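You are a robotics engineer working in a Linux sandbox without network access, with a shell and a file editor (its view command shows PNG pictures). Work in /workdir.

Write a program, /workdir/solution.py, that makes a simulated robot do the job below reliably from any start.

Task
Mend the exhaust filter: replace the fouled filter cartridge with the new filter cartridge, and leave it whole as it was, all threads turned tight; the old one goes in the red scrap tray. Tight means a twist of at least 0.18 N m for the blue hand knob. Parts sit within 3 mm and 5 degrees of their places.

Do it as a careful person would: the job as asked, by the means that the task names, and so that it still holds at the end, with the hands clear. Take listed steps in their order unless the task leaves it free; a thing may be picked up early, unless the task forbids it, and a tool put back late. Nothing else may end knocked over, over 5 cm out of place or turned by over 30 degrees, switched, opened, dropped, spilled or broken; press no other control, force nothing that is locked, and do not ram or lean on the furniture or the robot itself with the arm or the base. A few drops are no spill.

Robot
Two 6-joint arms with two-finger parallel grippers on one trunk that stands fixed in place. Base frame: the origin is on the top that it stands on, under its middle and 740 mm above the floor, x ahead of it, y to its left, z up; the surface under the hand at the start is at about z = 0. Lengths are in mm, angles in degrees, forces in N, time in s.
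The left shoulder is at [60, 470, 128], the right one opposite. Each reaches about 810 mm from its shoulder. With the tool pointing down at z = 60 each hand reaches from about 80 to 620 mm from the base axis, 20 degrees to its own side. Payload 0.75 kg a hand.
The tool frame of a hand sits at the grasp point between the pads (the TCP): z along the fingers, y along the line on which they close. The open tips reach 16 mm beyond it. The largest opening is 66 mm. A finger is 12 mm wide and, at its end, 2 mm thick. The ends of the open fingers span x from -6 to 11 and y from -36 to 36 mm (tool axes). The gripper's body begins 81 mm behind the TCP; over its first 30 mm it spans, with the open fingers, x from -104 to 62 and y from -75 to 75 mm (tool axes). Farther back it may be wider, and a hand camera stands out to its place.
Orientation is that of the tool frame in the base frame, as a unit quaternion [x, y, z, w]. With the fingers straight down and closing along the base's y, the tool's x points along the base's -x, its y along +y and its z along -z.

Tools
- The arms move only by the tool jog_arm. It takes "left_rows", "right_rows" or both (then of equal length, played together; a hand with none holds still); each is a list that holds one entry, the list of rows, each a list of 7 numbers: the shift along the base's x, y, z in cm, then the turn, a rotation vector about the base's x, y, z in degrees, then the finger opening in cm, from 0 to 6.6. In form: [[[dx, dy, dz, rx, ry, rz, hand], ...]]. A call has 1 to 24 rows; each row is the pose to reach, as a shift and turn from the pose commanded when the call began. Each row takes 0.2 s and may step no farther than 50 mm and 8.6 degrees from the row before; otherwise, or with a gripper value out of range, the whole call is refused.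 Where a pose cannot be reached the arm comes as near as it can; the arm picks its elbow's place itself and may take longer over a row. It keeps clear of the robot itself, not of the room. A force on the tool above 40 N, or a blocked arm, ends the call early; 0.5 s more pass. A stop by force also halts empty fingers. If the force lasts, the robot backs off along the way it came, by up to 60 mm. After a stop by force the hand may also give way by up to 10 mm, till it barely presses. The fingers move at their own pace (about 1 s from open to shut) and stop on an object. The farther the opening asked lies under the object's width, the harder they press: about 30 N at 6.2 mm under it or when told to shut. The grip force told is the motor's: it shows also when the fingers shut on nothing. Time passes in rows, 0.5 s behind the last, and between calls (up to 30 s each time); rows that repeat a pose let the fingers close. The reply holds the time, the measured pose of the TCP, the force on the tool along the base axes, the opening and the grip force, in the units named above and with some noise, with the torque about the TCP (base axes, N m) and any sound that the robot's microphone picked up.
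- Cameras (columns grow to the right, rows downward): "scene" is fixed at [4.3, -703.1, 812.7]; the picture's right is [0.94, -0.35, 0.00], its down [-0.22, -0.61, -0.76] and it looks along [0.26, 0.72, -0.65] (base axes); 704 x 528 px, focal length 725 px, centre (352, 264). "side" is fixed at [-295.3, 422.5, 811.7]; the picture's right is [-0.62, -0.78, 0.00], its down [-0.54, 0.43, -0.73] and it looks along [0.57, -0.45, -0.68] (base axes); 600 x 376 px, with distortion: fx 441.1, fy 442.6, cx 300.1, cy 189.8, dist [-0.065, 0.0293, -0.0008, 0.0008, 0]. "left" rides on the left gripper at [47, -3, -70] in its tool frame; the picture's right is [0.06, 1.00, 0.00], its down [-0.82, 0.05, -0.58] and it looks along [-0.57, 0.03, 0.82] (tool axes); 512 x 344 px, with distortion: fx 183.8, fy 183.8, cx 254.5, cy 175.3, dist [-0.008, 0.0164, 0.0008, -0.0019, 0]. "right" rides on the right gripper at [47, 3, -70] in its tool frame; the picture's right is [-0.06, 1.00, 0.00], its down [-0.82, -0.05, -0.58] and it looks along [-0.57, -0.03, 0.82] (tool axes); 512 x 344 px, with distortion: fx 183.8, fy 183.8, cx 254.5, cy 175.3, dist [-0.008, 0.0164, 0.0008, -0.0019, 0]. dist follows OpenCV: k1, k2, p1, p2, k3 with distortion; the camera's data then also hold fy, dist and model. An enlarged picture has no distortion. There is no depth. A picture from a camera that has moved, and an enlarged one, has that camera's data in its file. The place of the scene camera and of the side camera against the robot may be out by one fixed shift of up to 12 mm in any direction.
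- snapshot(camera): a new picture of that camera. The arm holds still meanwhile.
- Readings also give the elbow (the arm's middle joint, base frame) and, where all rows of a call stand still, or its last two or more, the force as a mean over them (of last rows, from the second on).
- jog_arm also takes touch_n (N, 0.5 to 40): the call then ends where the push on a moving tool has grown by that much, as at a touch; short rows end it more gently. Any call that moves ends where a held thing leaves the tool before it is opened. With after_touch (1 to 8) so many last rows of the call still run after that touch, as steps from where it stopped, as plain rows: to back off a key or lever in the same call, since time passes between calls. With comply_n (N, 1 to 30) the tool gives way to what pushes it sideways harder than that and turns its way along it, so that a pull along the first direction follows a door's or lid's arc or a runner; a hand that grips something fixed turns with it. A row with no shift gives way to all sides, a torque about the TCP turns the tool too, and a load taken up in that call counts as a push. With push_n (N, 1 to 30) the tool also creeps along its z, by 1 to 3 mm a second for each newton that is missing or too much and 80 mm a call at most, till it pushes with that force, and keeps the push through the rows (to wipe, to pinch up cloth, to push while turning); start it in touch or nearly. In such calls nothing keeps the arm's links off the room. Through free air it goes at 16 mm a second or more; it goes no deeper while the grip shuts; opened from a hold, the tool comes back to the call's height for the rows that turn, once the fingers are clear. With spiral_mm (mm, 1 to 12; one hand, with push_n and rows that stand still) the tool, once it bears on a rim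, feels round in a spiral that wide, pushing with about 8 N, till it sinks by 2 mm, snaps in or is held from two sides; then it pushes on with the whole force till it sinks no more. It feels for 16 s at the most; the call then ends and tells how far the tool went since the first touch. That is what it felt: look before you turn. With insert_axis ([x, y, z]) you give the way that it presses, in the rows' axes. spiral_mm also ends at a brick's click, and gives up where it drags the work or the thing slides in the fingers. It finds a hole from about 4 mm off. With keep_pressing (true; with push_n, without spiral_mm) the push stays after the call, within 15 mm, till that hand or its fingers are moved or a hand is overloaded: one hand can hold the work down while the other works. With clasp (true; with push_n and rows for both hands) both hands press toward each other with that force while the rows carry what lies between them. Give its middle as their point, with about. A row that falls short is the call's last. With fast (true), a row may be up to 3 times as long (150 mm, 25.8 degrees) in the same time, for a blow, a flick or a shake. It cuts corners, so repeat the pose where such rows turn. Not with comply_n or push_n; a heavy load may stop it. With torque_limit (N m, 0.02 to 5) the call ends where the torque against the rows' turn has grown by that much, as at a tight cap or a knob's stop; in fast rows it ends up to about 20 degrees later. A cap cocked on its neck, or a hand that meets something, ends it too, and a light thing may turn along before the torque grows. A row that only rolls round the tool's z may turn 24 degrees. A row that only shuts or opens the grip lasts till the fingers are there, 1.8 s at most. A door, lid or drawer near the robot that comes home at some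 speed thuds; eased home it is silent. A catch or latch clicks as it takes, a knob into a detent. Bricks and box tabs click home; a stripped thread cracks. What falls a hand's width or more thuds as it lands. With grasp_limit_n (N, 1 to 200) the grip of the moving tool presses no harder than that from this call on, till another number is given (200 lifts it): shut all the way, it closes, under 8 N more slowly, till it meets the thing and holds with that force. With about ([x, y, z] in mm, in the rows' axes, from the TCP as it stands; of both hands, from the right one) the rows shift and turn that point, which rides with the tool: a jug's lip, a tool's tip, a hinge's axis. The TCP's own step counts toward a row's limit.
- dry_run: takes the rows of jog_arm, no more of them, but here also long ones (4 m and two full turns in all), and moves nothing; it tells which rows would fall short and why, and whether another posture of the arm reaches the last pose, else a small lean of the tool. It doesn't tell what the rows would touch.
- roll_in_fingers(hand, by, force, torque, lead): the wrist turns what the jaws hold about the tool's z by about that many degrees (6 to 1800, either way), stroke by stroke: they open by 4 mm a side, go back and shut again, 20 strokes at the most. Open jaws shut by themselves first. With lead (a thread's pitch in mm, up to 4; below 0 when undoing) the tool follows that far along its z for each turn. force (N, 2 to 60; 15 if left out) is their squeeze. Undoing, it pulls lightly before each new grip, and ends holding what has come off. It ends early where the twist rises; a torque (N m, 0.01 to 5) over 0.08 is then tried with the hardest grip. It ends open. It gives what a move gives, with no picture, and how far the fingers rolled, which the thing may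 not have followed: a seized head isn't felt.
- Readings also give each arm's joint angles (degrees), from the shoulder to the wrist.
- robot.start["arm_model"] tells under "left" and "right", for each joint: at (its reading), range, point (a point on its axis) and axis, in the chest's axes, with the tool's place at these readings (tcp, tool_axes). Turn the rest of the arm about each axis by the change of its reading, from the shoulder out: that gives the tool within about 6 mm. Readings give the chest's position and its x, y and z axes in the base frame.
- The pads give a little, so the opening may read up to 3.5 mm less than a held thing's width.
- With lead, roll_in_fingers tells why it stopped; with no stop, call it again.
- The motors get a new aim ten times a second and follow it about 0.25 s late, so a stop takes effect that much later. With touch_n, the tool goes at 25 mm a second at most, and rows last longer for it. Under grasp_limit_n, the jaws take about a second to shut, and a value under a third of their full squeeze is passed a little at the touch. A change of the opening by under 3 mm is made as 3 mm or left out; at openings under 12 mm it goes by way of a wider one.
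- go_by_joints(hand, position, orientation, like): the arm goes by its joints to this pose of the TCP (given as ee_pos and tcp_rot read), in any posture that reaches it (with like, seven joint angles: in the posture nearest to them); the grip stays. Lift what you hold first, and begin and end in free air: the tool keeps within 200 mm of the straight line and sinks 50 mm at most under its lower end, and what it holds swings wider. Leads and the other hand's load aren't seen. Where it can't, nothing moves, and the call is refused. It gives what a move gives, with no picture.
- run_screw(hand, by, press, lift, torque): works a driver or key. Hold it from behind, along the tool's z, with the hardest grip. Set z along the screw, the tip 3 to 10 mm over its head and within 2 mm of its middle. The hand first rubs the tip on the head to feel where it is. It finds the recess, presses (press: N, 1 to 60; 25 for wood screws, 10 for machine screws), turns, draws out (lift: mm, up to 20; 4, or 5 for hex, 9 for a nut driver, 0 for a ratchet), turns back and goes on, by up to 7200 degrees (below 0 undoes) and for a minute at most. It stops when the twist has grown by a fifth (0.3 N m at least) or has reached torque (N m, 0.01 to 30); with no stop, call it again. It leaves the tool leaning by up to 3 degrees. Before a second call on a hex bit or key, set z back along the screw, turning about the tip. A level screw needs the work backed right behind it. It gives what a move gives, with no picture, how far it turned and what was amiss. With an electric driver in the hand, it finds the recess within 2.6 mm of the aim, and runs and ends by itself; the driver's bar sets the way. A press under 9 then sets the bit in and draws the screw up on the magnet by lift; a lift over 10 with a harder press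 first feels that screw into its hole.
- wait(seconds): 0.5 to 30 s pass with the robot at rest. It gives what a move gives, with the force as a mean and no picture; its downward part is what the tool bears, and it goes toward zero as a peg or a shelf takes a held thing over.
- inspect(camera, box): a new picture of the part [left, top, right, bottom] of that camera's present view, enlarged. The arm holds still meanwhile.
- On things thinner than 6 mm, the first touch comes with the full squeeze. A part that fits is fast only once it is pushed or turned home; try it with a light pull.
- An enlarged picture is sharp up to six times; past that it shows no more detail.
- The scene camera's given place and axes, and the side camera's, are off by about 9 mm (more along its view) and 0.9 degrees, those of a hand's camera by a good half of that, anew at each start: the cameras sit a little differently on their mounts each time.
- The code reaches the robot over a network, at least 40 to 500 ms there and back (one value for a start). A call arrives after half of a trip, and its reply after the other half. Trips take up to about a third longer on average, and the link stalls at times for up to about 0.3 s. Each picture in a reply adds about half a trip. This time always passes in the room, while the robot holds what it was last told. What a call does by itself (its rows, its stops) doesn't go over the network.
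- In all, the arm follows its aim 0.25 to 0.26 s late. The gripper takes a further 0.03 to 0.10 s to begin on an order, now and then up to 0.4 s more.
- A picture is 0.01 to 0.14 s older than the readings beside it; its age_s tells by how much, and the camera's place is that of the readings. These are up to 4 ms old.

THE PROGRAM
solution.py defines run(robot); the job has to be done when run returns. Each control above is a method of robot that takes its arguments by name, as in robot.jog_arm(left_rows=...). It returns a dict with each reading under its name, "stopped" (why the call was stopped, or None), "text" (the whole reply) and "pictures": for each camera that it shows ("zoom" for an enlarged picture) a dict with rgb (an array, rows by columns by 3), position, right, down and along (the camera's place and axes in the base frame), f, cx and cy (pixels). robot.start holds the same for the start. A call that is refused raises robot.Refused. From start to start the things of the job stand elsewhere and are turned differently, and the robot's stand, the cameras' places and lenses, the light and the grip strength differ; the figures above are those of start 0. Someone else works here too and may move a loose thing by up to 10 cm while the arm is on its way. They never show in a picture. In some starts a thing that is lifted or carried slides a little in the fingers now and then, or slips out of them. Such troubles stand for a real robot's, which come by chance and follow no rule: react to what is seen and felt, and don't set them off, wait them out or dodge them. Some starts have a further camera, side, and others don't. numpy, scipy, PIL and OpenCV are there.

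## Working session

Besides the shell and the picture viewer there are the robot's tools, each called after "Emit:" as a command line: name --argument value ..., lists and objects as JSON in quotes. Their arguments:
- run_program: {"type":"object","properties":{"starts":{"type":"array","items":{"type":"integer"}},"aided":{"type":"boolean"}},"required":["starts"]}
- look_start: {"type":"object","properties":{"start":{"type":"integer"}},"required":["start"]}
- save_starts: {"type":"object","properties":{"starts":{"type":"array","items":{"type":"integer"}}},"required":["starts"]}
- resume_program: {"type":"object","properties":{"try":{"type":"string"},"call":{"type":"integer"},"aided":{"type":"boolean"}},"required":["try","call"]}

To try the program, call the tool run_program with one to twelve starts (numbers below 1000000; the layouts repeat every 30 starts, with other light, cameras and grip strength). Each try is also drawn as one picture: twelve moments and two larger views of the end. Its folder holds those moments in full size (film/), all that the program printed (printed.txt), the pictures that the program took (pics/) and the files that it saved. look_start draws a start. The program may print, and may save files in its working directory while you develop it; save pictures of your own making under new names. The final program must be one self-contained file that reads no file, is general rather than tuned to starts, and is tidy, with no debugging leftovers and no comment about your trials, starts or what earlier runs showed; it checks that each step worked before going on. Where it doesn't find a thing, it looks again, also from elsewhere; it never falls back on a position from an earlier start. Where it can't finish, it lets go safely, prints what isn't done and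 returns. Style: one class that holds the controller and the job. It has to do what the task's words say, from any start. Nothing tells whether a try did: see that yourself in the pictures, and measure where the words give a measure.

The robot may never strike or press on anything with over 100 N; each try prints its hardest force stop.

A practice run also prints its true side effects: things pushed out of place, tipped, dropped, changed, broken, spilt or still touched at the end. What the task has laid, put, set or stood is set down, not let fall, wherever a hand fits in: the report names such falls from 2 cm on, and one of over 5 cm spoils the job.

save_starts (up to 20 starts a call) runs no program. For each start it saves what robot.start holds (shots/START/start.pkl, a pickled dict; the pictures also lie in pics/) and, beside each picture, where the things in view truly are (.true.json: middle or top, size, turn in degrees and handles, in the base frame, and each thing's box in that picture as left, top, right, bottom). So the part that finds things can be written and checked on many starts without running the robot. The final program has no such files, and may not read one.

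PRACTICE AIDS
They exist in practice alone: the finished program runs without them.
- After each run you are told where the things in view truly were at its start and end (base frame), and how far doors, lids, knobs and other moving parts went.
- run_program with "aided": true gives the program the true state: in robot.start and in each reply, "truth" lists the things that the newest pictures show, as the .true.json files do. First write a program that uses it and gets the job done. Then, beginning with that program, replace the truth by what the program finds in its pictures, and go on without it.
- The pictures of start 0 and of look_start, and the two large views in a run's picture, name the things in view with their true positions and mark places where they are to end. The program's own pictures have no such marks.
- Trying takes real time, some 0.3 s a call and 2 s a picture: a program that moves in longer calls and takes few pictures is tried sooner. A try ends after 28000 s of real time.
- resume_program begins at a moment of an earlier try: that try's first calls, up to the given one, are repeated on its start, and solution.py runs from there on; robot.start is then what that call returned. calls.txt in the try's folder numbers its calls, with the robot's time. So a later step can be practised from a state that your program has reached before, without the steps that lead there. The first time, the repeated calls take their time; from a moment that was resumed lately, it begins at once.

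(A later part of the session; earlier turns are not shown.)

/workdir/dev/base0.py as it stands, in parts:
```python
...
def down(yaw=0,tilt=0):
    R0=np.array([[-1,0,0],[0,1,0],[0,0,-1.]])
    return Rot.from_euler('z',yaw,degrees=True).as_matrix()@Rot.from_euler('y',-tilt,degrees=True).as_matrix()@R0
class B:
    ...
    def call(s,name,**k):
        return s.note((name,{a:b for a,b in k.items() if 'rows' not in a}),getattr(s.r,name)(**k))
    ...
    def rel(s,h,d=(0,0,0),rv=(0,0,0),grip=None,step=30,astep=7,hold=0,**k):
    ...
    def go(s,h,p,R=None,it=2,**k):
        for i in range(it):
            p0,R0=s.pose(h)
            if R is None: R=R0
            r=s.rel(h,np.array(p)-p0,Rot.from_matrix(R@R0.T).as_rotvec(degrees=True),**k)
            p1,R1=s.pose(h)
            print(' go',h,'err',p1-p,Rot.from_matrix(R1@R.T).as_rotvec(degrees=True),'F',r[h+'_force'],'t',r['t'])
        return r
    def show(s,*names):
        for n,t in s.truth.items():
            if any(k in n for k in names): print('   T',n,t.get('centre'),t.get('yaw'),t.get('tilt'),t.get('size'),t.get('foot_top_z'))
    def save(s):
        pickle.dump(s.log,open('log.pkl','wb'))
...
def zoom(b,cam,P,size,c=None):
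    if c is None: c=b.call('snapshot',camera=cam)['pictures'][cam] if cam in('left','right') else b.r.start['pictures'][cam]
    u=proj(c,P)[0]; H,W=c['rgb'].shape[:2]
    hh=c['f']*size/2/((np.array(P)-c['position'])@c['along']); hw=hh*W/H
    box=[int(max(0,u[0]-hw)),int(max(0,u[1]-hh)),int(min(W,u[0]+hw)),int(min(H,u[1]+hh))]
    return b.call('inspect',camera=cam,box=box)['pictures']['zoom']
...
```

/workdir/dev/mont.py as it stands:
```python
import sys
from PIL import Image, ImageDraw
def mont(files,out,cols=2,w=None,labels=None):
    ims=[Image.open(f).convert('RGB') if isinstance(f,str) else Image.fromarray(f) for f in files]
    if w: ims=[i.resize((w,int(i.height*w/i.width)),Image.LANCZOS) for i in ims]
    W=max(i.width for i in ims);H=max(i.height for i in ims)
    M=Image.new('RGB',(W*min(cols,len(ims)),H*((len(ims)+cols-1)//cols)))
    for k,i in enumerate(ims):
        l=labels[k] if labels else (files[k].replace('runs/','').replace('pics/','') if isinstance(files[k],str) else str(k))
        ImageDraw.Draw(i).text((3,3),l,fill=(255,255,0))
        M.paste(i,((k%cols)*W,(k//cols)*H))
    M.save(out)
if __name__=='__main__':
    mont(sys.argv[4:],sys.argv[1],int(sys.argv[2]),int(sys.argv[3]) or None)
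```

View /workdir/v/a.png

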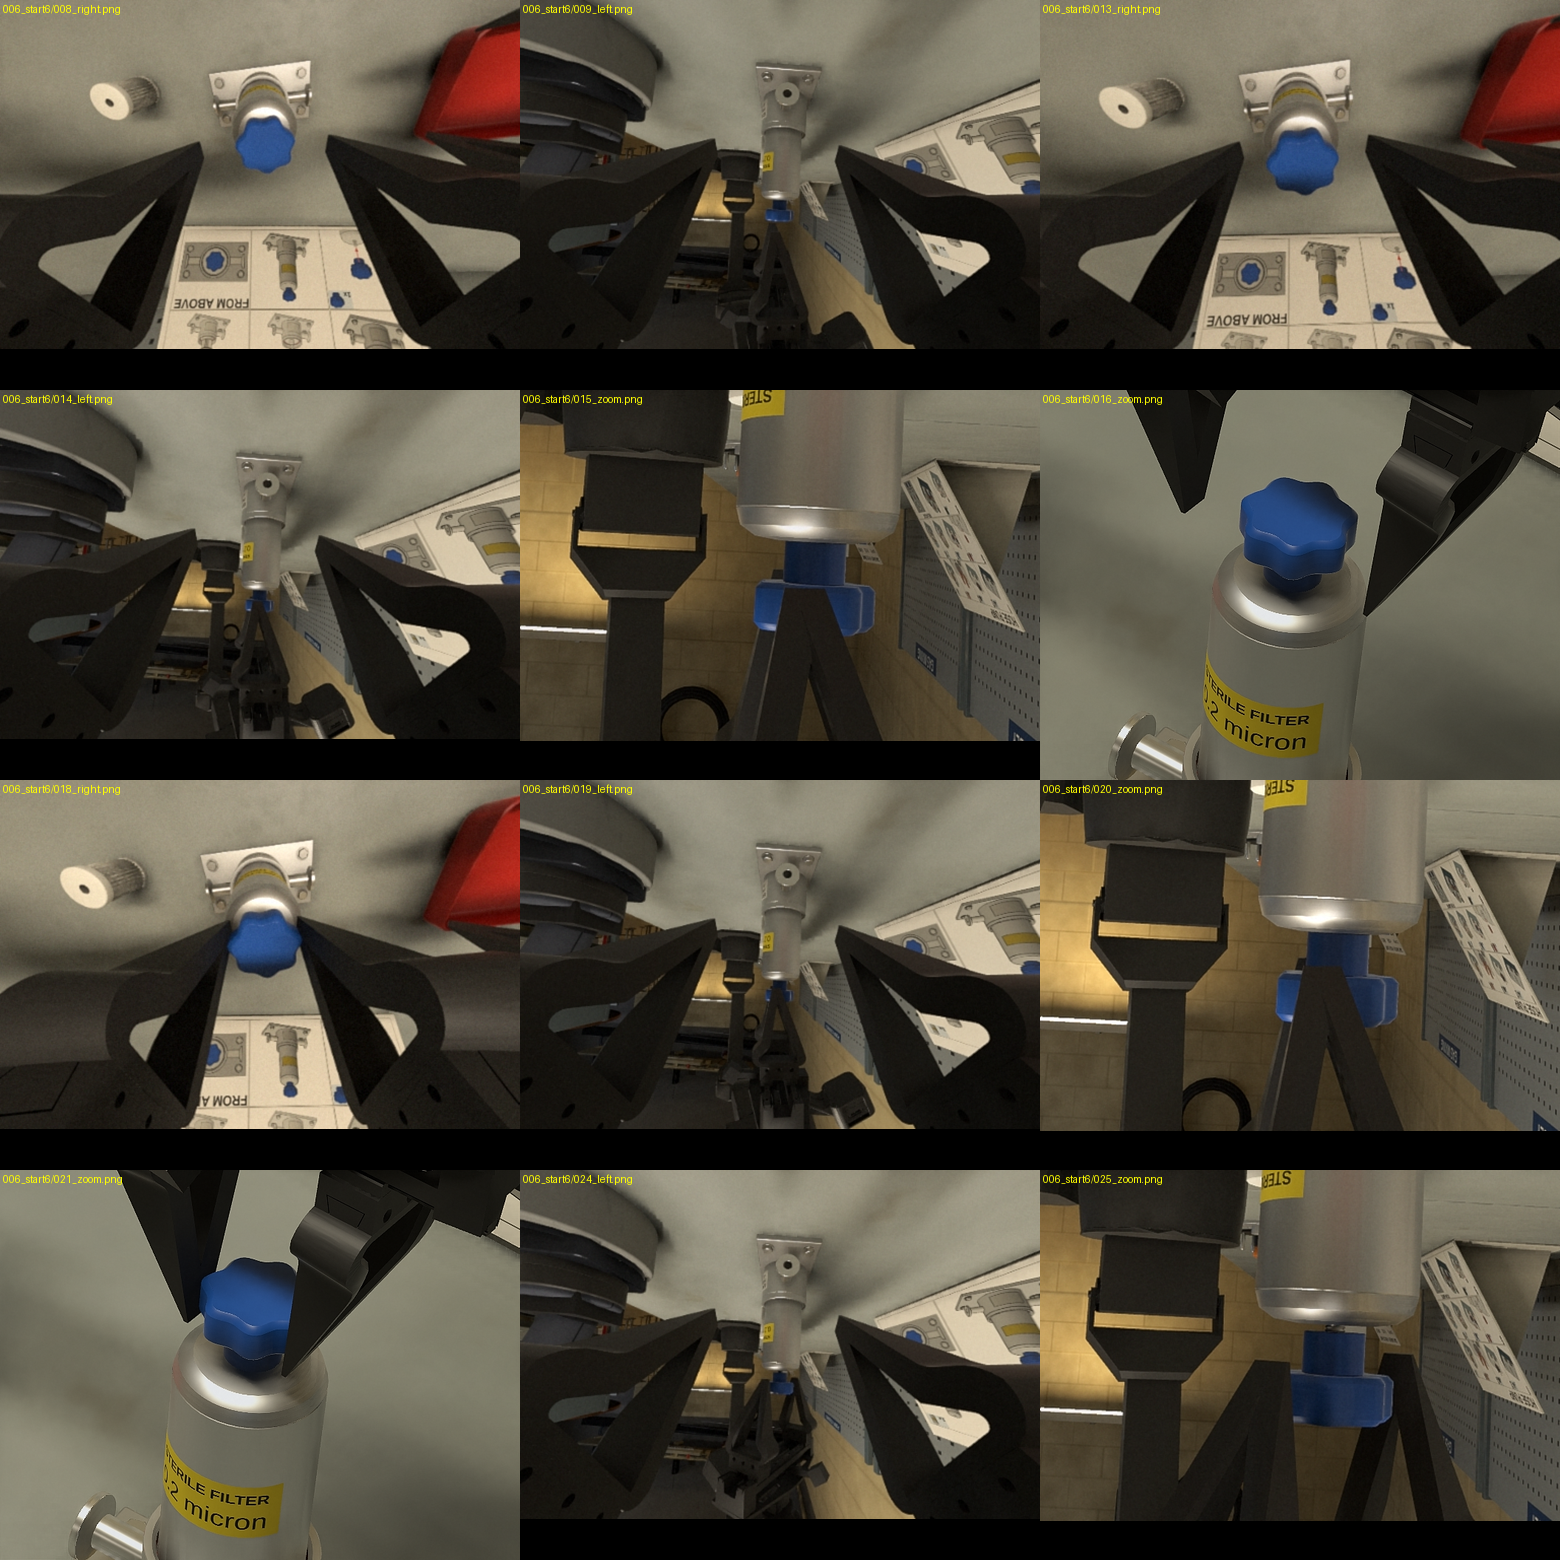

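```bash
cd /workdir; cat > dev/e3.py <<'E'
def run(robot):
    b=B(robot)
    k=np.array(b.truth['blue hand knob']['centre']); F=np.array([k[0],k[1],0])
    h='right'
    b.go('left',F+[0,260,200],down(0),it=1)
    p=F+[0,170,100]
    b.go('left',p,Rot.from_euler('z',-90,degrees=True).as_matrix()@down(0,50),it=2)
    L=b.call('snapshot',camera='left')['pictures']['left']
    b.go(h,k+[0,0,100],down(0),it=1)
    b.go(h,k+[0,0,40],down(0),it=1)
    b.go(h,[185.5,-68,160],down(0),it=1)
    b.rel(h,rv=[0,0,-95],astep=22,grip=46)
    t0=time.time()
    for i in range(16):
        r=b.rel(h,grip=0,grasp_limit_n=25); w=r[h+'_gripper_width']
        r=b.rel(h,d=[0,0,.9],rv=[0,0,330],astep=22)
        print(i,'w',w,r[h+'_gripper_width'],r[h+'_ee_pos'],r[h+'_force'],r[h+'_wrist_torque'],r[h+'_joint angles'],r['t'],time.time()-t0)
        if i>=4:
            z0=r[h+'_ee_pos'][2]
            r=b.rel(h,d=[0,0,10]); print('   pull',r[h+'_ee_pos'][2]-z0,r[h+'_force'])
            zoom(b,'left',k,80,L); b.show('knob')
            if r[h+'_ee_pos'][2]-z0>5 and b.truth['blue hand knob']['centre'][2]>k[2]+i+4: break
            b.rel(h,d=[0,0,-10])
        r=b.rel(h,grip=46)
        r=b.rel(h,rv=[0,0,-330],astep=22)
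    b.rel(h,d=[0,0,30]); zoom(b,'left',k+[0,0,20],100,L); b.show('knob')
    b.save()
E
cat dev/base0.py dev/e3.py > solution.py
```

```text
(no output)
```

Emit:
run_program --starts '[6]' --aided true

```text
start 6: the program ran to its end; ended at 183 s after 110 calls; force stops 0; side effects: wf knob on the floor; picture: runs/007_start6/film.png
truly, at the start (base frame, mm): new filter cartridge middle [161.0, -214.0, 37.0], turned -103.0 degrees; steel filter dome middle [185.0, -70.0, 92.0], turned -90.0 degrees; blue hand knob middle [185.0, -70.0, 150.0], turned -90.0 degrees; scrap top [205.0, 215.0, 4.0], turned -90.0 degrees; filter leaflet middle [529.0, -61.0, 133.0], turned -97.0 degrees; red scrap tray middle [205.0, 215.0, 18.0], turned -90.0 degrees
truly, at the end (base frame, mm): new filter cartridge middle [161.0, -214.0, 37.0], turned -103.0 degrees; steel filter dome middle [185.0, -70.0, 92.0], turned -90.0 degrees; blue hand knob middle [-601.0, 194.0, -726.0], turned -14.0 degrees; scrap top [205.0, 215.0, 4.0], turned -90.0 degrees; red scrap tray middle [205.0, 215.0, 18.0], turned -90.0 degrees; filter leaflet middle [529.0, -61.0, 133.0], turned -97.0 degrees
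 w 33.5 33.5 [186.0, -71.7, 164.8] [0.8, 3.9, 0.6] [-0.09, 0.07, -0.01] [72.9, 13.2, 0.0, 84.8, -1.0, 83.6, -161.2] 86.4 168.27314567565918
   pull 3.0 [-0.1, -1.7, -3.2]
   T blue hand knob [185.0, -72.0, 164.0] 179.0 6 [36.0, 36.0, 25.0] [149.0, 179.0]
8 w 34.4 34.4 [188.6, -72.9, 167.6] [2.1, 4.1, 4.2] [-0.05, 0.05, -0.04] [72.5, 13.0, 0.0, 84.6, -1.0, 83.9, -161.3] 96.9 188.49074840545654
   pull 3.3000000000000114 [0.3, -2.4, -2.7]
   T blue hand knob [186.0, -73.0, 164.0] 106.0 16 [36.0, 36.0, 25.0] [145.0, 183.0]
9 w 34.6 34.6 [184.9, -71.6, 164.1] [1.6, 7.6, 2.0] [-0.27, -0.36, -0.04] [73.2, 13.5, 0.0, 84.5, -1.3, 84.1, -160.7] 108.2 211.81368613243103
   pull 0.09999999999999432 [1.3, 3.9, -17.9]
   T blue hand knob [185.0, -70.0, 155.0] 31.0 0 [36.0, 36.0, 25.0] [143.0, 168.0]
10 w 34.4 34.2 [185.8, -71.0, 163.8] [2.4, 7.5, 1.9] [-0.4, -0.25, -0.06] [73.1, 13.6, 0.0, 84.5, -1.3, 84.0, -161.1] 119.2 237.29202938079834
   pull 0.09999999999999432 [0.8, 4.6, -19.4]
   T blue hand knob [185.0, -70.0, 156.0] -50.0 0 [36.0, 36.0, 25.0] [144.0, 169.0]
11 w 34.6 34.4 [189.3, -72.9, 169.4] [2.5, 4.2, 3.9] [-0.06, 0.06, -0.02] [72.5, 13.0, 0.0, 84.3, -1.1, 84.3, -161.0] 130.3 267.0072286128998
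   pull 3.4000000000000057 [-0.2, -1.8, -3.3]
   T blue hand knob [184.0, -74.0, 164.0] -120.0 12 [36.0, 36.0, 25.0] [147.0, 181.0]
12 w 0.0 0.0 [185.1, -72.8, 168.9] [0.8, 3.9, 0.8] [-0.15, 0.09, -0.02] [73.0, 12.9, 0.0, 84.5, -1.0, 84.3, -161.1] 141.3 292.0082848072052
   pull 4.199999999999989 [-0.6, -1.8, -2.5]
   T blue hand knob [-601.0, 194.0, -726.0] -14.0 54 [36.0, 36.0, 25.0] [-752.0, -700.0]
13 w 0.0 0.0 [185.9, -72.0, 169.4] [1.4, 3.0, 2.3] [-0.08, 0.1, 0.01] [73.0, 13.0, 0.0, 84.3, -1.2, 84.4, -161.3] 152.8 312.36779260635376
   pull 4.5 [-0.3, -2.1, -3.6]
   T blue hand knob [-601.0, 194.0, -726.0] -14.0 54 [36.0, 36.0, 25.0] [-752.0, -700.0]
14 w 0.0 0.0 [185.1, -72.3, 172.0] [2.4, 3.5, 1.7] [-0.14, 0.07, -0.01] [73.0, 12.9, 0.0, 83.9, -1.0, 84.9, -161.3] 164.2 330.2824275493622
   pull 3.5999999999999943 [-1.2, -3.2, -2.3]
   T blue hand knob [-601.0, 194.0, -726.0] -14.0 54 [36.0, 36.0, 25.0] [-752.0, -700.0]
15 w 0.0 0.0 [185.4, -72.3, 172.5] [0.8, 4.0, 1.5] [-0.17, 0.08, 0.0] [73.0, 12.9, 0.0, 83.9, -1.0, 84.9, -161.3] 175.6 349.6284840106964
   pull 2.5 [-0.5, -0.1, -3.2]
   T blue hand knob [-601.0, 194.0, -726.0] -14.0 54 [36.0, 36.0, 25.0] [-752.0, -700.0]
   T blue hand knob [-601.0, 194.0, -726.0] -14.0 54 [36.0, 36.0, 25.0] [-752.0, -700.0]
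```

```bash
cd /workdir; head -30 runs/007_start6/printed.txt; python3 dev/mont.py v/a.png 3 512 $(ls runs/007_start6/pics/*zoom.png | head -9); cat runs/007_start6/calls.txt | head -60 | tr '\n' ';'
```

```text
 go left err [-2.1  4.  -2.4] [ 0.92  0.   -0.23] F [-1.8, 3.4, -1.8] t 3.0
 go left err [ 0.7 -3.4  3.6] [-0.12  0.27 -0.75] F [-0.2, -0.6, 1.2] t 6.5
 go left err [-0.5 -0.3 -0.6] [-0.3   0.45 -0.39] F [1.6, -1.6, 1.6] t 7.3
 go right err [-1.2 -0.1 -0.9] [-0.34 -0.11  0.11] F [-3.0, -5.4, -2.4] t 9.3
 go right err [0.4 2.9 1. ] [ 0.   -0.11  0.11] F [1.4, 4.0, 1.3] t 10.2
 go right err [ 0.2 -1.7 -0.1] [ 0.34 -0.23  0.11] F [0.9, 2.6, 2.3] t 11.2
0 w 34.4 34.2 [184.6, -72.3, 158.5] [1.2, 4.2, 6.1] [-0.35, -0.23, -0.01] [73.2, 13.4, 0.0, 85.8, -1.2, 82.7, -160.9] 17.2 11.788218259811401
1 w 34.6 33.5 [185.2, -71.4, 156.6] [2.8, 7.5, 1.3] [-0.21, -0.08, -0.05] [73.1, 13.7, 0.0, 85.8, -1.2, 82.5, -161.2] 26.9 42.11678981781006
2 w 33.3 32.8 [184.0, -73.0, 154.6] [1.2, 5.6, 0.3] [-0.36, -0.24, -0.07] [73.3, 13.8, 0.0, 86.0, -1.4, 82.8, -161.0] 36.1 66.78087830543518
3 w 32.8 32.2 [184.3, -72.7, 155.0] [2.2, 7.7, 1.3] [-0.55, -0.34, -0.03] [73.2, 13.8, 0.0, 85.8, -1.3, 82.9, -161.1] 45.2 91.0983190536499
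4 w 34.4 33.7 [185.3, -71.3, 159.0] [3.1, 8.4, 2.3] [-0.36, -0.3, -0.02] [73.1, 13.7, 0.0, 85.3, -1.2, 83.0, -161.0] 54.2 108.01831340789795
   pull 0.0 [2.7, 6.5, -16.3]
   T blue hand knob [185.0, -70.0, 155.0] 9.0 0 [36.0, 36.0, 25.0] [142.0, 167.0]
5 w 33.8 33.1 [184.4, -72.5, 158.6] [0.8, 5.0, 0.0] [-0.2, -0.46, -0.05] [73.3, 13.8, 0.0, 85.2, -1.4, 83.6, -160.8] 64.9 128.6289622783661
   pull 0.09999999999999432 [1.5, 4.4, -24.2]
   T blue hand knob [185.0, -70.0, 155.0] -78.0 0 [36.0, 36.0, 25.0] [143.0, 168.0]
6 w 34.4 33.3 [184.8, -71.8, 161.2] [1.6, 6.2, 4.3] [-0.37, -0.12, -0.03] [73.1, 13.6, 0.0, 85.0, -1.0, 83.7, -161.4] 75.6 147.69606947898865
   pull 0.0 [1.3, 2.4, -22.5]
   T blue hand knob [185.0, -70.0, 156.0] -118.0 0 [36.0, 36.0, 25.0] [144.0, 169.0]
7 w 33.5 33.5 [186.0, -71.7, 164.8] [0.8, 3.9, 0.6] [-0.09, 0.07, -0.01] [72.9, 13.2, 0.0, 84.8, -1.0, 83.6, -161.2] 86.4 168.27314567565918
   pull 3.0 [-0.1, -1.7, -3.2]
   T blue hand knob [185.0, -72.0, 164.0] 179.0 6 [36.0, 36.0, 25.0] [149.0, 179.0]
8 w 34.4 34.4 [188.6, -72.9, 167.6] [2.1, 4.1, 4.2] [-0.05, 0.05, -0.04] [72.5, 13.0, 0.0, 84.6, -1.0, 83.9, -161.3] 96.9 188.49074840545654
   pull 3.3000000000000114 [0.3, -2.4, -2.7]
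   T blue hand knob [186.0, -73.0, 164.0] 106.0 16 [36.0, 36.0, 25.0] [145.0, 183.0]
9 w 34.6 34.6 [184.9, -71.6, 164.1] [1.6, 7.6, 2.0] [-0.27, -0.36, -0.04] [73.2, 13.5, 0.0, 84.5, -1.3, 84.1, -160.7] 108.2 211.81368613243103
   pull 0.09999999999999432 [1.3, 3.9, -17.9]
   T blue hand knob [185.0, -70.0, 155.0] 31.0 0 [36.0, 36.0, 25.0] [143.0, 168.0]
10 w 34.4 34.2 [185.8, -71.0, 163.8] [2.4, 7.5, 1.9] [-0.4, -0.25, -0.06] [73.1, 13.6, 0.0, 84.5, -1.3, 84.0, -161.1] 119.2 237.29202938079834
   pull 0.09999999999999432 [0.8, 4.6, -19.4]
1 3.0 s jog_arm;2 6.5 s jog_arm;3 7.3 s jog_arm;4 7.3 s snapshot;5 9.3 s jog_arm;6 10.2 s jog_arm;7 11.2 s jog_arm;8 12.7 s jog_arm;9 13.7 s jog_arm;10 17.2 s jog_arm;11 18.2 s jog_arm;12 21.8 s jog_arm;13 23.2 s jog_arm;14 26.9 s jog_arm;15 27.9 s jog_arm;16 31.4 s jog_arm;17 32.4 s jog_arm;18 36.1 s jog_arm;19 37.1 s jog_arm;20 40.7 s jog_arm;21 41.7 s jog_arm;22 45.2 s jog_arm;23 46.2 s jog_arm;24 49.7 s jog_arm;25 50.7 s jog_arm;26 54.2 s jog_arm;27 55.0 s jog_arm;28 55.0 s inspect;29 55.8 s jog_arm;30 56.8 s jog_arm;31 60.3 s jog_arm;32 61.4 s jog_arm;33 64.9 s jog_arm;34 65.7 s jog_arm;35 65.7 s inspect;36 66.5 s jog_arm;37 67.5 s jog_arm;38 71.0 s jog_arm;39 72.0 s jog_arm;40 75.6 s jog_arm;41 76.3 s jog_arm;42 76.4 s inspect;43 77.2 s jog_arm;44 78.1 s jog_arm;45 81.7 s jog_arm;46 82.8 s jog_arm;47 86.4 s jog_arm;48 87.1 s jog_arm;49 87.2 s inspect;50 88.0 s jog_arm;51 88.9 s jog_arm;52 92.4 s jog_arm;53 93.4 s jog_arm;54 96.9 s jog_arm;55 97.7 s jog_arm;56 97.7 s inspect;57 98.5 s jog_arm;58 99.8 s jog_arm;59 103.5 s jog_arm;60 104.6 s jog_arm;
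```

View /workdir/v/a.png

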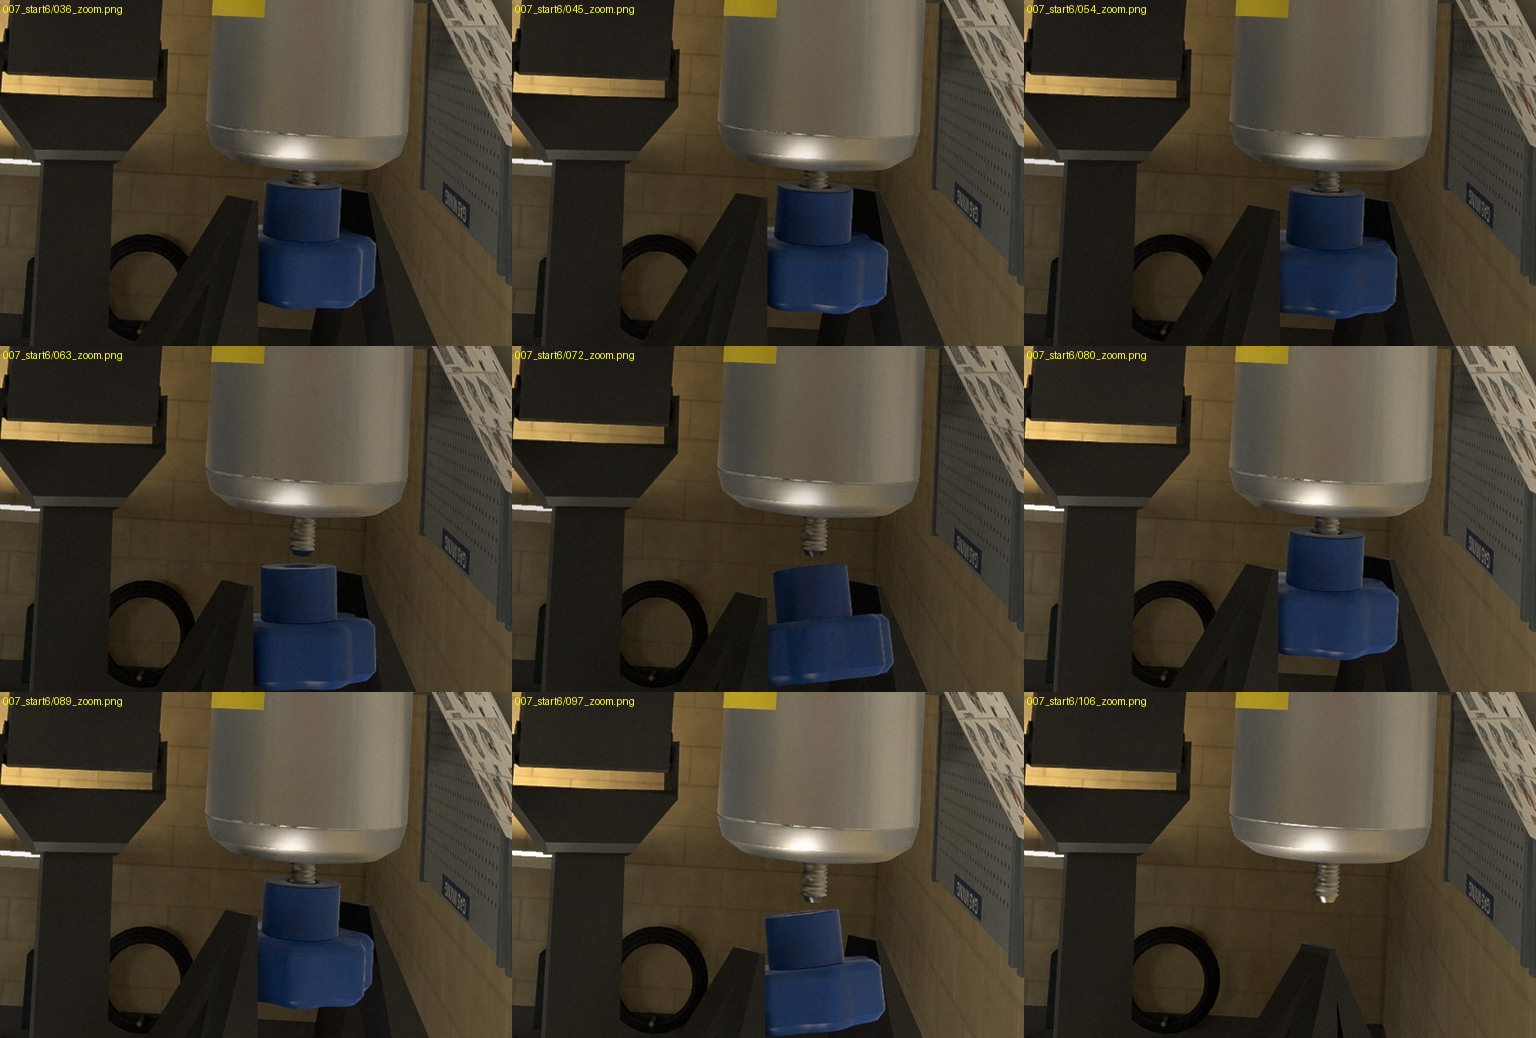

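```bash
cd /workdir; cat > dev/e4.py <<'E'
def run(robot):
    b=B(robot); h='right'; b.grip[h]=0
    F=np.array([185.,-70,0]); k=F+[0,0,150]
    L=b.call('snapshot',camera='left')['pictures']['left']
    b.rel(h,d=[0,0,50]); b.rel(h,rv=[0,0,-235],astep=22)
    b.go(h,F+[0,0,215],down(0),it=1)
    zoom(b,'left',F+[0,0,205],60,L); b.show('knob')
    b.call('snapshot',camera=h)
    b.call('inspect',camera=h,box=[170,20,340,134])
    S=np.array([280,-230,0.])
    b.go(h,S+[0,0,200],down(0),it=1)
    b.go(h,S+[0,0,45],down(0),it=1)
    r=b.rel(h,d=[0,0,-45],touch_n=6,step=5); print(r['right_ee_pos'],r['right_force'])
    zoom(b,'scene',S+[0,0,20],100); b.show('knob')
    b.rel(h,grip=50); b.rel(h,d=[0,0,170],grip=66)
    b.go(h,F+[0,0,200],down(0),it=1)
    b.call('snapshot',camera=h)
    b.call('inspect',camera=h,box=[170,20,340,134])
    zoom(b,'scene',F+[0,0,130],70)
    b.go(h,F+[0.5,2,130],down(0),it=2)
    r=b.rel(h,grip=0,grasp_limit_n=20); print(r['right_gripper_width'])
    b.call('snapshot',camera=h)
    for i in range(4):
        r=b.rel(h,d=[0,0,32],step=8); print(r['right_ee_pos'],r['right_force'])
        zoom(b,'left',F+[0,0,110],200,L); b.show('dome','foul')
    b.call('snapshot',camera=h)
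    zoom(b,'left',F+[0,0,175],80,L)
    b.rel(h,d=[0,0,40]); zoom(b,'left',F+[0,0,220],100,L)
    zoom(b,'scene',F+[0,0,90],170)
    print(b.truth)
    b.save()
E
cat dev/base0.py dev/e4.py > solution.py
```

```text
(no output)
```

Emit:
resume_program --try "007_start6" --call 48 --aided true

```text
start 6: the program crashed; ended at 98 s after 10 calls; force stops 0; side effects: wf knob is still touched; picture: runs/008_start6/film.png
truly, at the start (base frame, mm): new filter cartridge middle [161.0, -214.0, 37.0], turned -103.0 degrees; steel filter dome middle [185.0, -70.0, 92.0], turned -90.0 degrees; blue hand knob middle [185.0, -70.0, 150.0], turned -90.0 degrees; scrap top [205.0, 215.0, 4.0], turned -90.0 degrees; filter leaflet middle [529.0, -61.0, 133.0], turned -97.0 degrees; red scrap tray middle [205.0, 215.0, 18.0], turned -90.0 degrees
truly, at the end (base frame, mm): new filter cartridge middle [161.0, -214.0, 37.0], turned -103.0 degrees; steel filter dome middle [185.0, -70.0, 92.0], turned -90.0 degrees; blue hand knob middle [272.0, -230.0, 13.0], turned -57.0 degrees; scrap top [205.0, 215.0, 4.0], turned -90.0 degrees; red scrap tray middle [205.0, 215.0, 18.0], turned -90.0 degrees; filter leaflet middle [529.0, -61.0, 133.0], turned -97.0 degrees
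 go right err [-1.2  0.3  0.3] [-0.34 -0.11 -0.23] F [2.5, 8.3, 2.9] t 91.7
   T blue hand knob [176.0, -71.0, 211.0] -56.0 2 [36.0, 36.0, 25.0] [198.0, 225.0]
 go right err [-0.6 -2.7  5.3] [ 0.69  0.46 -0.46] F [3.7, 4.2, 1.5] t 93.9
 go right err [-2.1  0.2  7.5] [ 1.03 -0.57  0.23] F [-0.1, 0.2, 2.0] t 95.6
STOP stopped in row 9 (right hand): the force on the tool changed by as much as was asked; the commanded pose now lies on the row's line, as far along as the tool got
[278.2, -230.7, 17.8] [0.3, 0.1, -0.8]
Traceback (most recent call last):
  File "solution.py", line 97, in run
    zoom(b,'scene',S+[0,0,20],100); b.show('knob')
    ~~~~^^^^^^^^^^^^^^^^^^^^^^^^^^
  File "solution.py", line 70, in zoom
    if c is None: c=b.call('snapshot',camera=cam)['pictures'][cam] if cam in('left','right') else b.r.start['pictures'][cam]
                                                                                                  ~~~~~~~~~~~~~~~~~~~~~^^^^^
KeyError: 'scene'
```

```bash
cd /workdir; tail -12 runs/008_start6/calls.txt; sed -i "s/ if cam in('left','right') else b.r.start\['pictures'\]\[cam\]//" dev/base0.py; cat dev/base0.py dev/e4.py > solution.py
```

```text
47 86.4 s jog_arm
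48 87.1 s jog_arm
49 87.2 s snapshot
50 88.2 s jog_arm
51 90.9 s jog_arm
52 91.7 s jog_arm
53 91.7 s inspect
54 91.8 s snapshot
55 91.9 s inspect
56 93.9 s jog_arm
57 95.6 s jog_arm
58 97.9 s jog_arm
```

Emit:
resume_program --try "007_start6" --call 48 --aided true

```text
start 6: the program ran to its end; ended at 114 s after 37 calls; force stops 0; side effects: wf dome is still touched; picture: runs/009_start6/film.png
truly, at the start (base frame, mm): new filter cartridge middle [161.0, -214.0, 37.0], turned -103.0 degrees; steel filter dome middle [185.0, -70.0, 92.0], turned -90.0 degrees; blue hand knob middle [185.0, -70.0, 150.0], turned -90.0 degrees; scrap top [205.0, 215.0, 4.0], turned -90.0 degrees; filter leaflet middle [529.0, -61.0, 133.0], turned -97.0 degrees; red scrap tray middle [205.0, 215.0, 18.0], turned -90.0 degrees
truly, at the end (base frame, mm): new filter cartridge middle [161.0, -214.0, 37.0], turned -103.0 degrees; steel filter dome middle [185.0, -70.0, 256.0], turned -87.0 degrees; blue hand knob middle [273.0, -229.0, 13.0], turned -57.0 degrees; fouled filter cartridge middle [185.0, -70.0, 83.0], turned -90.0 degrees; scrap top [205.0, 215.0, 4.0], turned -90.0 degrees; red scrap tray middle [205.0, 215.0, 18.0], turned -90.0 degrees; filter leaflet middle [529.0, -61.0, 133.0], turned -97.0 degrees
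1.5] t 95.6
STOP stopped in row 9 (right hand): the force on the tool changed by as much as was asked; the commanded pose now lies on the row's line, as far along as the tool got
[278.3, -230.7, 18.0] [-0.2, 0.1, -0.5]
   T blue hand knob [272.0, -230.0, 13.0] -57.0 3 [36.0, 36.0, 25.0] [-1.0, 27.0]
 go right err [ 1.7 -2.8  3.7] [ 0.34 -0.92  0.  ] F [-2.0, -6.0, -3.2] t 102.7
 go right err [2.  3.6 6.4] [ 0.69 -0.69 -0.23] F [-0.2, 0.4, 3.7] t 104.2
 go right err [-0.4  1.2 -1.4] [0.11 0.   0.11] F [0.4, -0.6, 0.9] t 104.9
47.2
[183.5, -69.8, 146.2] [-0.2, 0.6, -5.3]
   T steel filter dome [184.0, -72.0, 110.0] -88.0 1 [48.0, 48.0, 92.0] [64.0, 157.0]
   T fouled filter cartridge [185.0, -70.0, 83.0] -90.0 0 [33.0, 33.0, 74.0] [46.0, 120.0]
[183.5, -69.9, 176.7] [0.8, 1.3, -6.0]
   T steel filter dome [184.0, -73.0, 141.0] -88.0 2 [48.0, 48.0, 92.0] [94.0, 187.0]
   T fouled filter cartridge [185.0, -70.0, 83.0] -90.0 0 [33.0, 33.0, 74.0] [46.0, 120.0]
[183.7, -68.4, 207.8] [1.2, 1.4, -5.6]
   T steel filter dome [184.0, -72.0, 172.0] -88.0 1 [48.0, 48.0, 92.0] [125.0, 219.0]
   T fouled filter cartridge [185.0, -70.0, 83.0] -90.0 0 [33.0, 33.0, 74.0] [46.0, 120.0]
[184.3, -67.3, 249.4] [-1.4, -5.9, -6.2]
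   T steel filter dome [185.0, -70.0, 214.0] -88.0 0 [48.0, 48.0, 92.0] [168.0, 260.0]
   T fouled filter cartridge [185.0, -70.0, 83.0] -90.0 0 [33.0, 33.0, 74.0] [46.0, 120.0]
{'new filter cartridge': {'name': 'new filter cartridge', 'centre': [161.0, -214.0, 37.0], 'size': [33.0, 33.0, 74.0], 'yaw': -103.0, 'tilt': 0, 'foot_top_z': [0.0, 74.0]}, 'steel filter dome': {'name': 'steel filter dome', 'centre': [185.0, -70.0, 256.0], 'size': [48.0, 48.0, 92.0], 'yaw': -87.0, 'tilt': 0, 'foot_top_z': [210.0, 302.0]}, 'blue hand knob': {'name': 'blue hand knob', 'centre': [273.0, -229.0, 13.0], 'size': [36.0, 36.0, 25.0], 'yaw': -57.0, 'tilt': 0, 'foot_top_z': [0.0, 25.0]}, 'scrap': {'name': 'scrap', 'top': [205.0, 215.0, 4.0], 'size': [144.0, 114.0], 'yaw': -90.0}, 'red scrap tray': {'name': 'red scrap tray', 'centre': [205.0, 215.0, 18.0], 'size': [150.0, 120.0, 35.0], 'yaw': -90.0, 'tilt': 0, 'foot_top_z': [0.0, 35.0]}, 'filter leaflet': {'name': 'filter leaflet', 'centre': [529.0, -61.0, 133.0], 'size': [420.0, 193.0, 265.0], 'yaw': -97.0, 'tilt': 0, 'foot_top_z': [0.0, 265.0]}, 'fouled filter cartridge': {'name': 'fouled filter cartridge', 'centre': [185.0, -70.0, 83.0], 'size': [33.0, 33.0, 74.0], 'yaw': -90.0, 'tilt': 0, 'foot_top_z': [46.0, 120.0]}}
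```

```bash
cd /workdir; ls runs/009_start6/pics/*.png | xargs -n1 basename | tr '\n' ' '; python3 dev/mont.py v/a.png 4 500 $(ls runs/009_start6/pics/*.png | grep -v -E "scene|left|000_" )
```

```text
064_left.png 069_zoom.png 070_right.png 071_zoom.png 076_scene.png 077_zoom.png 081_right.png 082_zoom.png 083_scene.png 084_zoom.png 088_right.png 090_zoom.png 093_zoom.png 095_zoom.png 097_zoom.png 098_right.png 099_zoom.png 101_zoom.png 102_scene.png 103_zoom.png 
```

View /workdir/v/a.png

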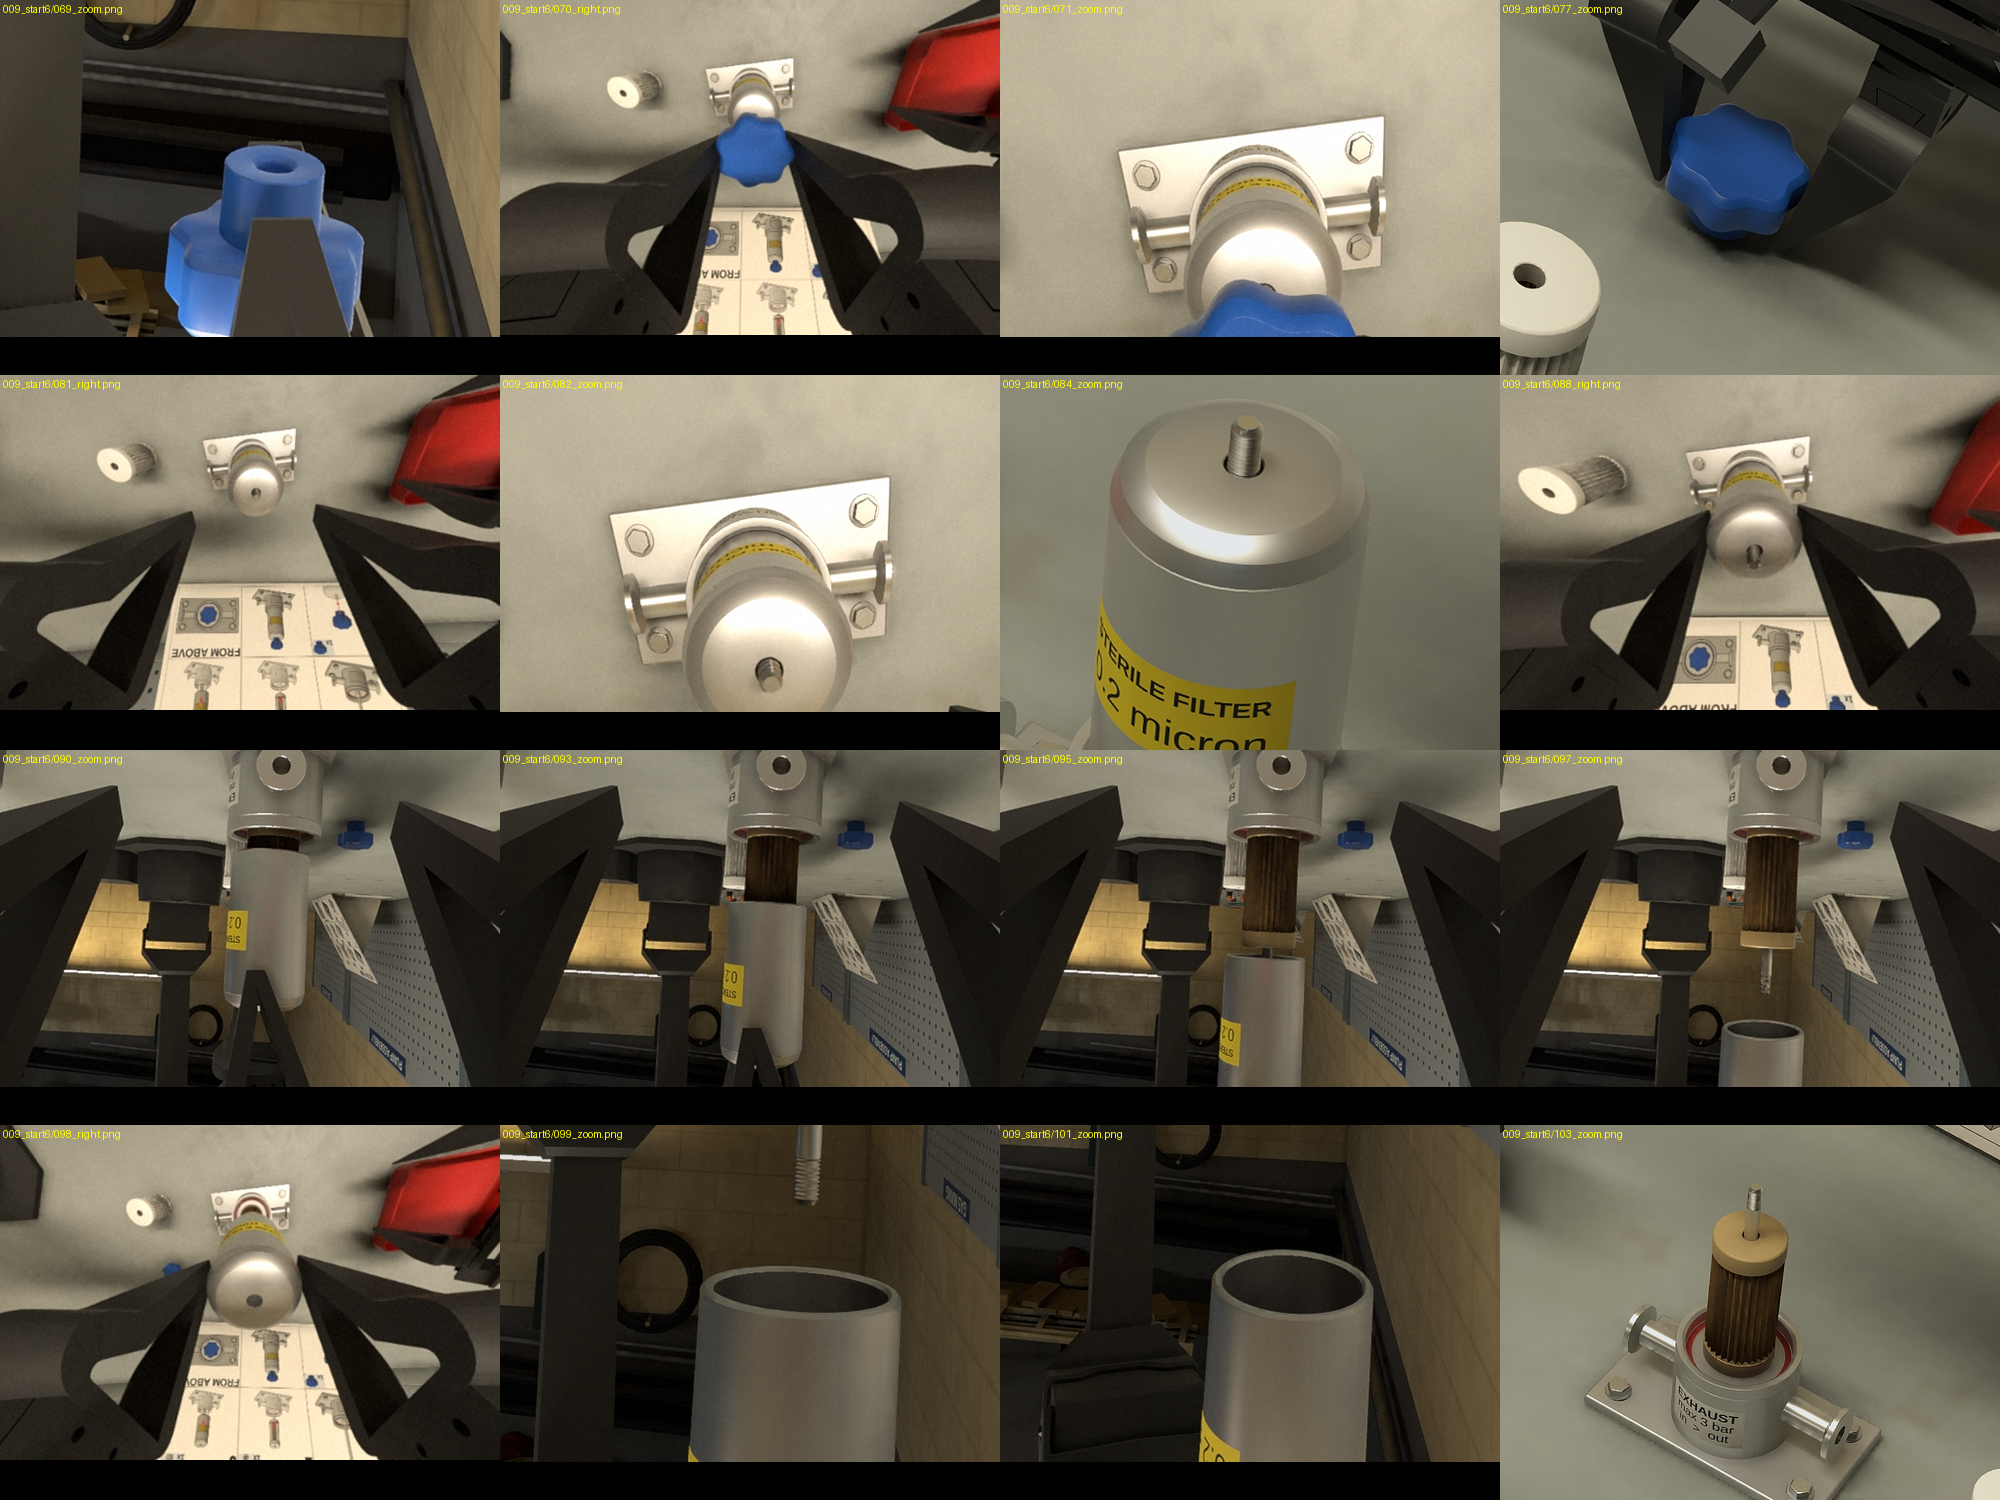

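```bash
cd /workdir; tail -1 runs/009_start6/calls.txt; cat > dev/e5.py <<'E'
def run(robot):
    b=B(robot); h='right'; b.grip[h]=0
    F=np.array([185.,-70,0])
    L=b.call('snapshot',camera='left')['pictures']['left']
    C=b.call('snapshot',camera='scene')['pictures']['scene']
    S=np.array([190,-330,0.])
    b.go(h,S+[0,0,250],down(0),it=1)
    b.go(h,S+[0,0,105],down(0),it=1)
    r=b.rel(h,d=[0,0,-45],touch_n=8,step=5); print(r['right_ee_pos'],r['right_force'])
    b.rel(h,grip=66); b.rel(h,d=[0,0,170],grip=66)
    b.call('snapshot',camera=h); b.show('dome')
    b.go(h,F+[0,0,200],down(0),it=1)
    b.call('snapshot',camera=h)
    b.call('inspect',camera=h,box=[170,20,340,134])
    b.go(h,F+[0.5,2,118],down(0),it=2)
    r=b.rel(h,grip=0,grasp_limit_n=20); print(r['right_gripper_width'])
    b.call('snapshot',camera=h)
    for i in range(4):
        r=b.rel(h,d=[0,0,32],step=8); print(r['right_ee_pos'],r['right_force'])
        zoom(b,'left',F+[0,0,110],200,L); b.show('foul')
    b.call('snapshot',camera=h)
    b.call('inspect',camera=h,box=[170,20,340,134])
    zoom(b,'left',F+[0,0,175],80,L)
    b.rel(h,d=[0,0,40]); zoom(b,'left',F+[0,0,215],60,L)
    zoom(b,'scene',F+[0,0,70],170,C)
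    zoom(b,'scene',F+[0,0,45],80,C)
    b.save()
E
cat dev/base0.py dev/e5.py > solution.py
```

```text
85 113.8 s inspect
```

Emit:
resume_program --try "009_start6" --call 85 --aided true

```text
start 6: the program ran to its end; ended at 136 s after 30 calls; force stops 0; side effects: wf fouled is still touched; picture: runs/010_start6/film.png
truly, at the start (base frame, mm): new filter cartridge middle [161.0, -214.0, 37.0], turned -103.0 degrees; steel filter dome middle [185.0, -70.0, 92.0], turned -90.0 degrees; blue hand knob middle [185.0, -70.0, 150.0], turned -90.0 degrees; scrap top [205.0, 215.0, 4.0], turned -90.0 degrees; filter leaflet middle [529.0, -61.0, 133.0], turned -97.0 degrees; red scrap tray middle [205.0, 215.0, 18.0], turned -90.0 degrees
truly, at the end (base frame, mm): new filter cartridge middle [161.0, -214.0, 37.0], turned -103.0 degrees; steel filter dome middle [188.0, -332.0, 46.0], turned -88.0 degrees; blue hand knob middle [273.0, -229.0, 13.0], turned -57.0 degrees; fouled filter cartridge middle [186.0, -68.0, 250.0], turned -88.0 degrees; scrap top [205.0, 215.0, 4.0], turned -90.0 degrees; red scrap tray middle [205.0, 215.0, 18.0], turned -90.0 degrees; filter leaflet middle [529.0, -61.0, 133.0], turned -97.0 degrees
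 go right err [0.7 1.  2.9] [0.57 0.23 0.  ] F [2.2, 1.9, 0.7] t 116.4
 go right err [-1.5 -3.4  7.5] [ 0.46 -0.23 -0.11] F [-0.2, -0.1, -0.1] t 117.9
STOP stopped in row 8 (right hand): the force on the tool changed by as much as was asked; the commanded pose now lies on the row's line, as far along as the tool got
[188.0, -333.2, 80.2] [-0.2, 1.8, -4.8]
   T steel filter dome [188.0, -332.0, 46.0] -88.0 0 [48.0, 48.0, 92.0] [0.0, 92.0]
 go right err [-0.9 -0.6  1.8] [-0.46 -0.57 -0.23] F [-1.4, -7.2, -3.2] t 125.1
 go right err [-0.3  1.   5.1] [ 0.34 -0.46  0.46] F [-0.1, 0.3, 2.7] t 126.4
 go right err [0.4 0.5 0.2] [ 0.34 -0.11  0.  ] F [-0.1, 1.2, 3.1] t 127.2
31.0
[186.0, -69.4, 136.3] [0.8, 0.4, -3.6]
   T fouled filter cartridge [184.0, -71.0, 105.0] -88.0 1 [33.0, 33.0, 74.0] [67.0, 142.0]
[185.9, -69.2, 168.2] [1.0, 0.6, -4.1]
   T fouled filter cartridge [184.0, -72.0, 137.0] -88.0 1 [33.0, 33.0, 74.0] [99.0, 174.0]
[186.8, -68.2, 201.1] [-0.1, -0.3, -3.6]
   T fouled filter cartridge [185.0, -70.0, 169.0] -88.0 1 [33.0, 33.0, 74.0] [132.0, 207.0]
[187.0, -67.5, 235.9] [-1.6, -3.2, -4.0]
   T fouled filter cartridge [186.0, -70.0, 204.0] -88.0 1 [33.0, 33.0, 74.0] [167.0, 241.0]
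```

```bash
cd /workdir; python3 dev/mont.py v/a.png 3 560 $(ls runs/010_start6/pics/*.png | grep -v -E "scene|left|000_" | sed -n '1,4p;9,14p')
```

```text
(no output)
```

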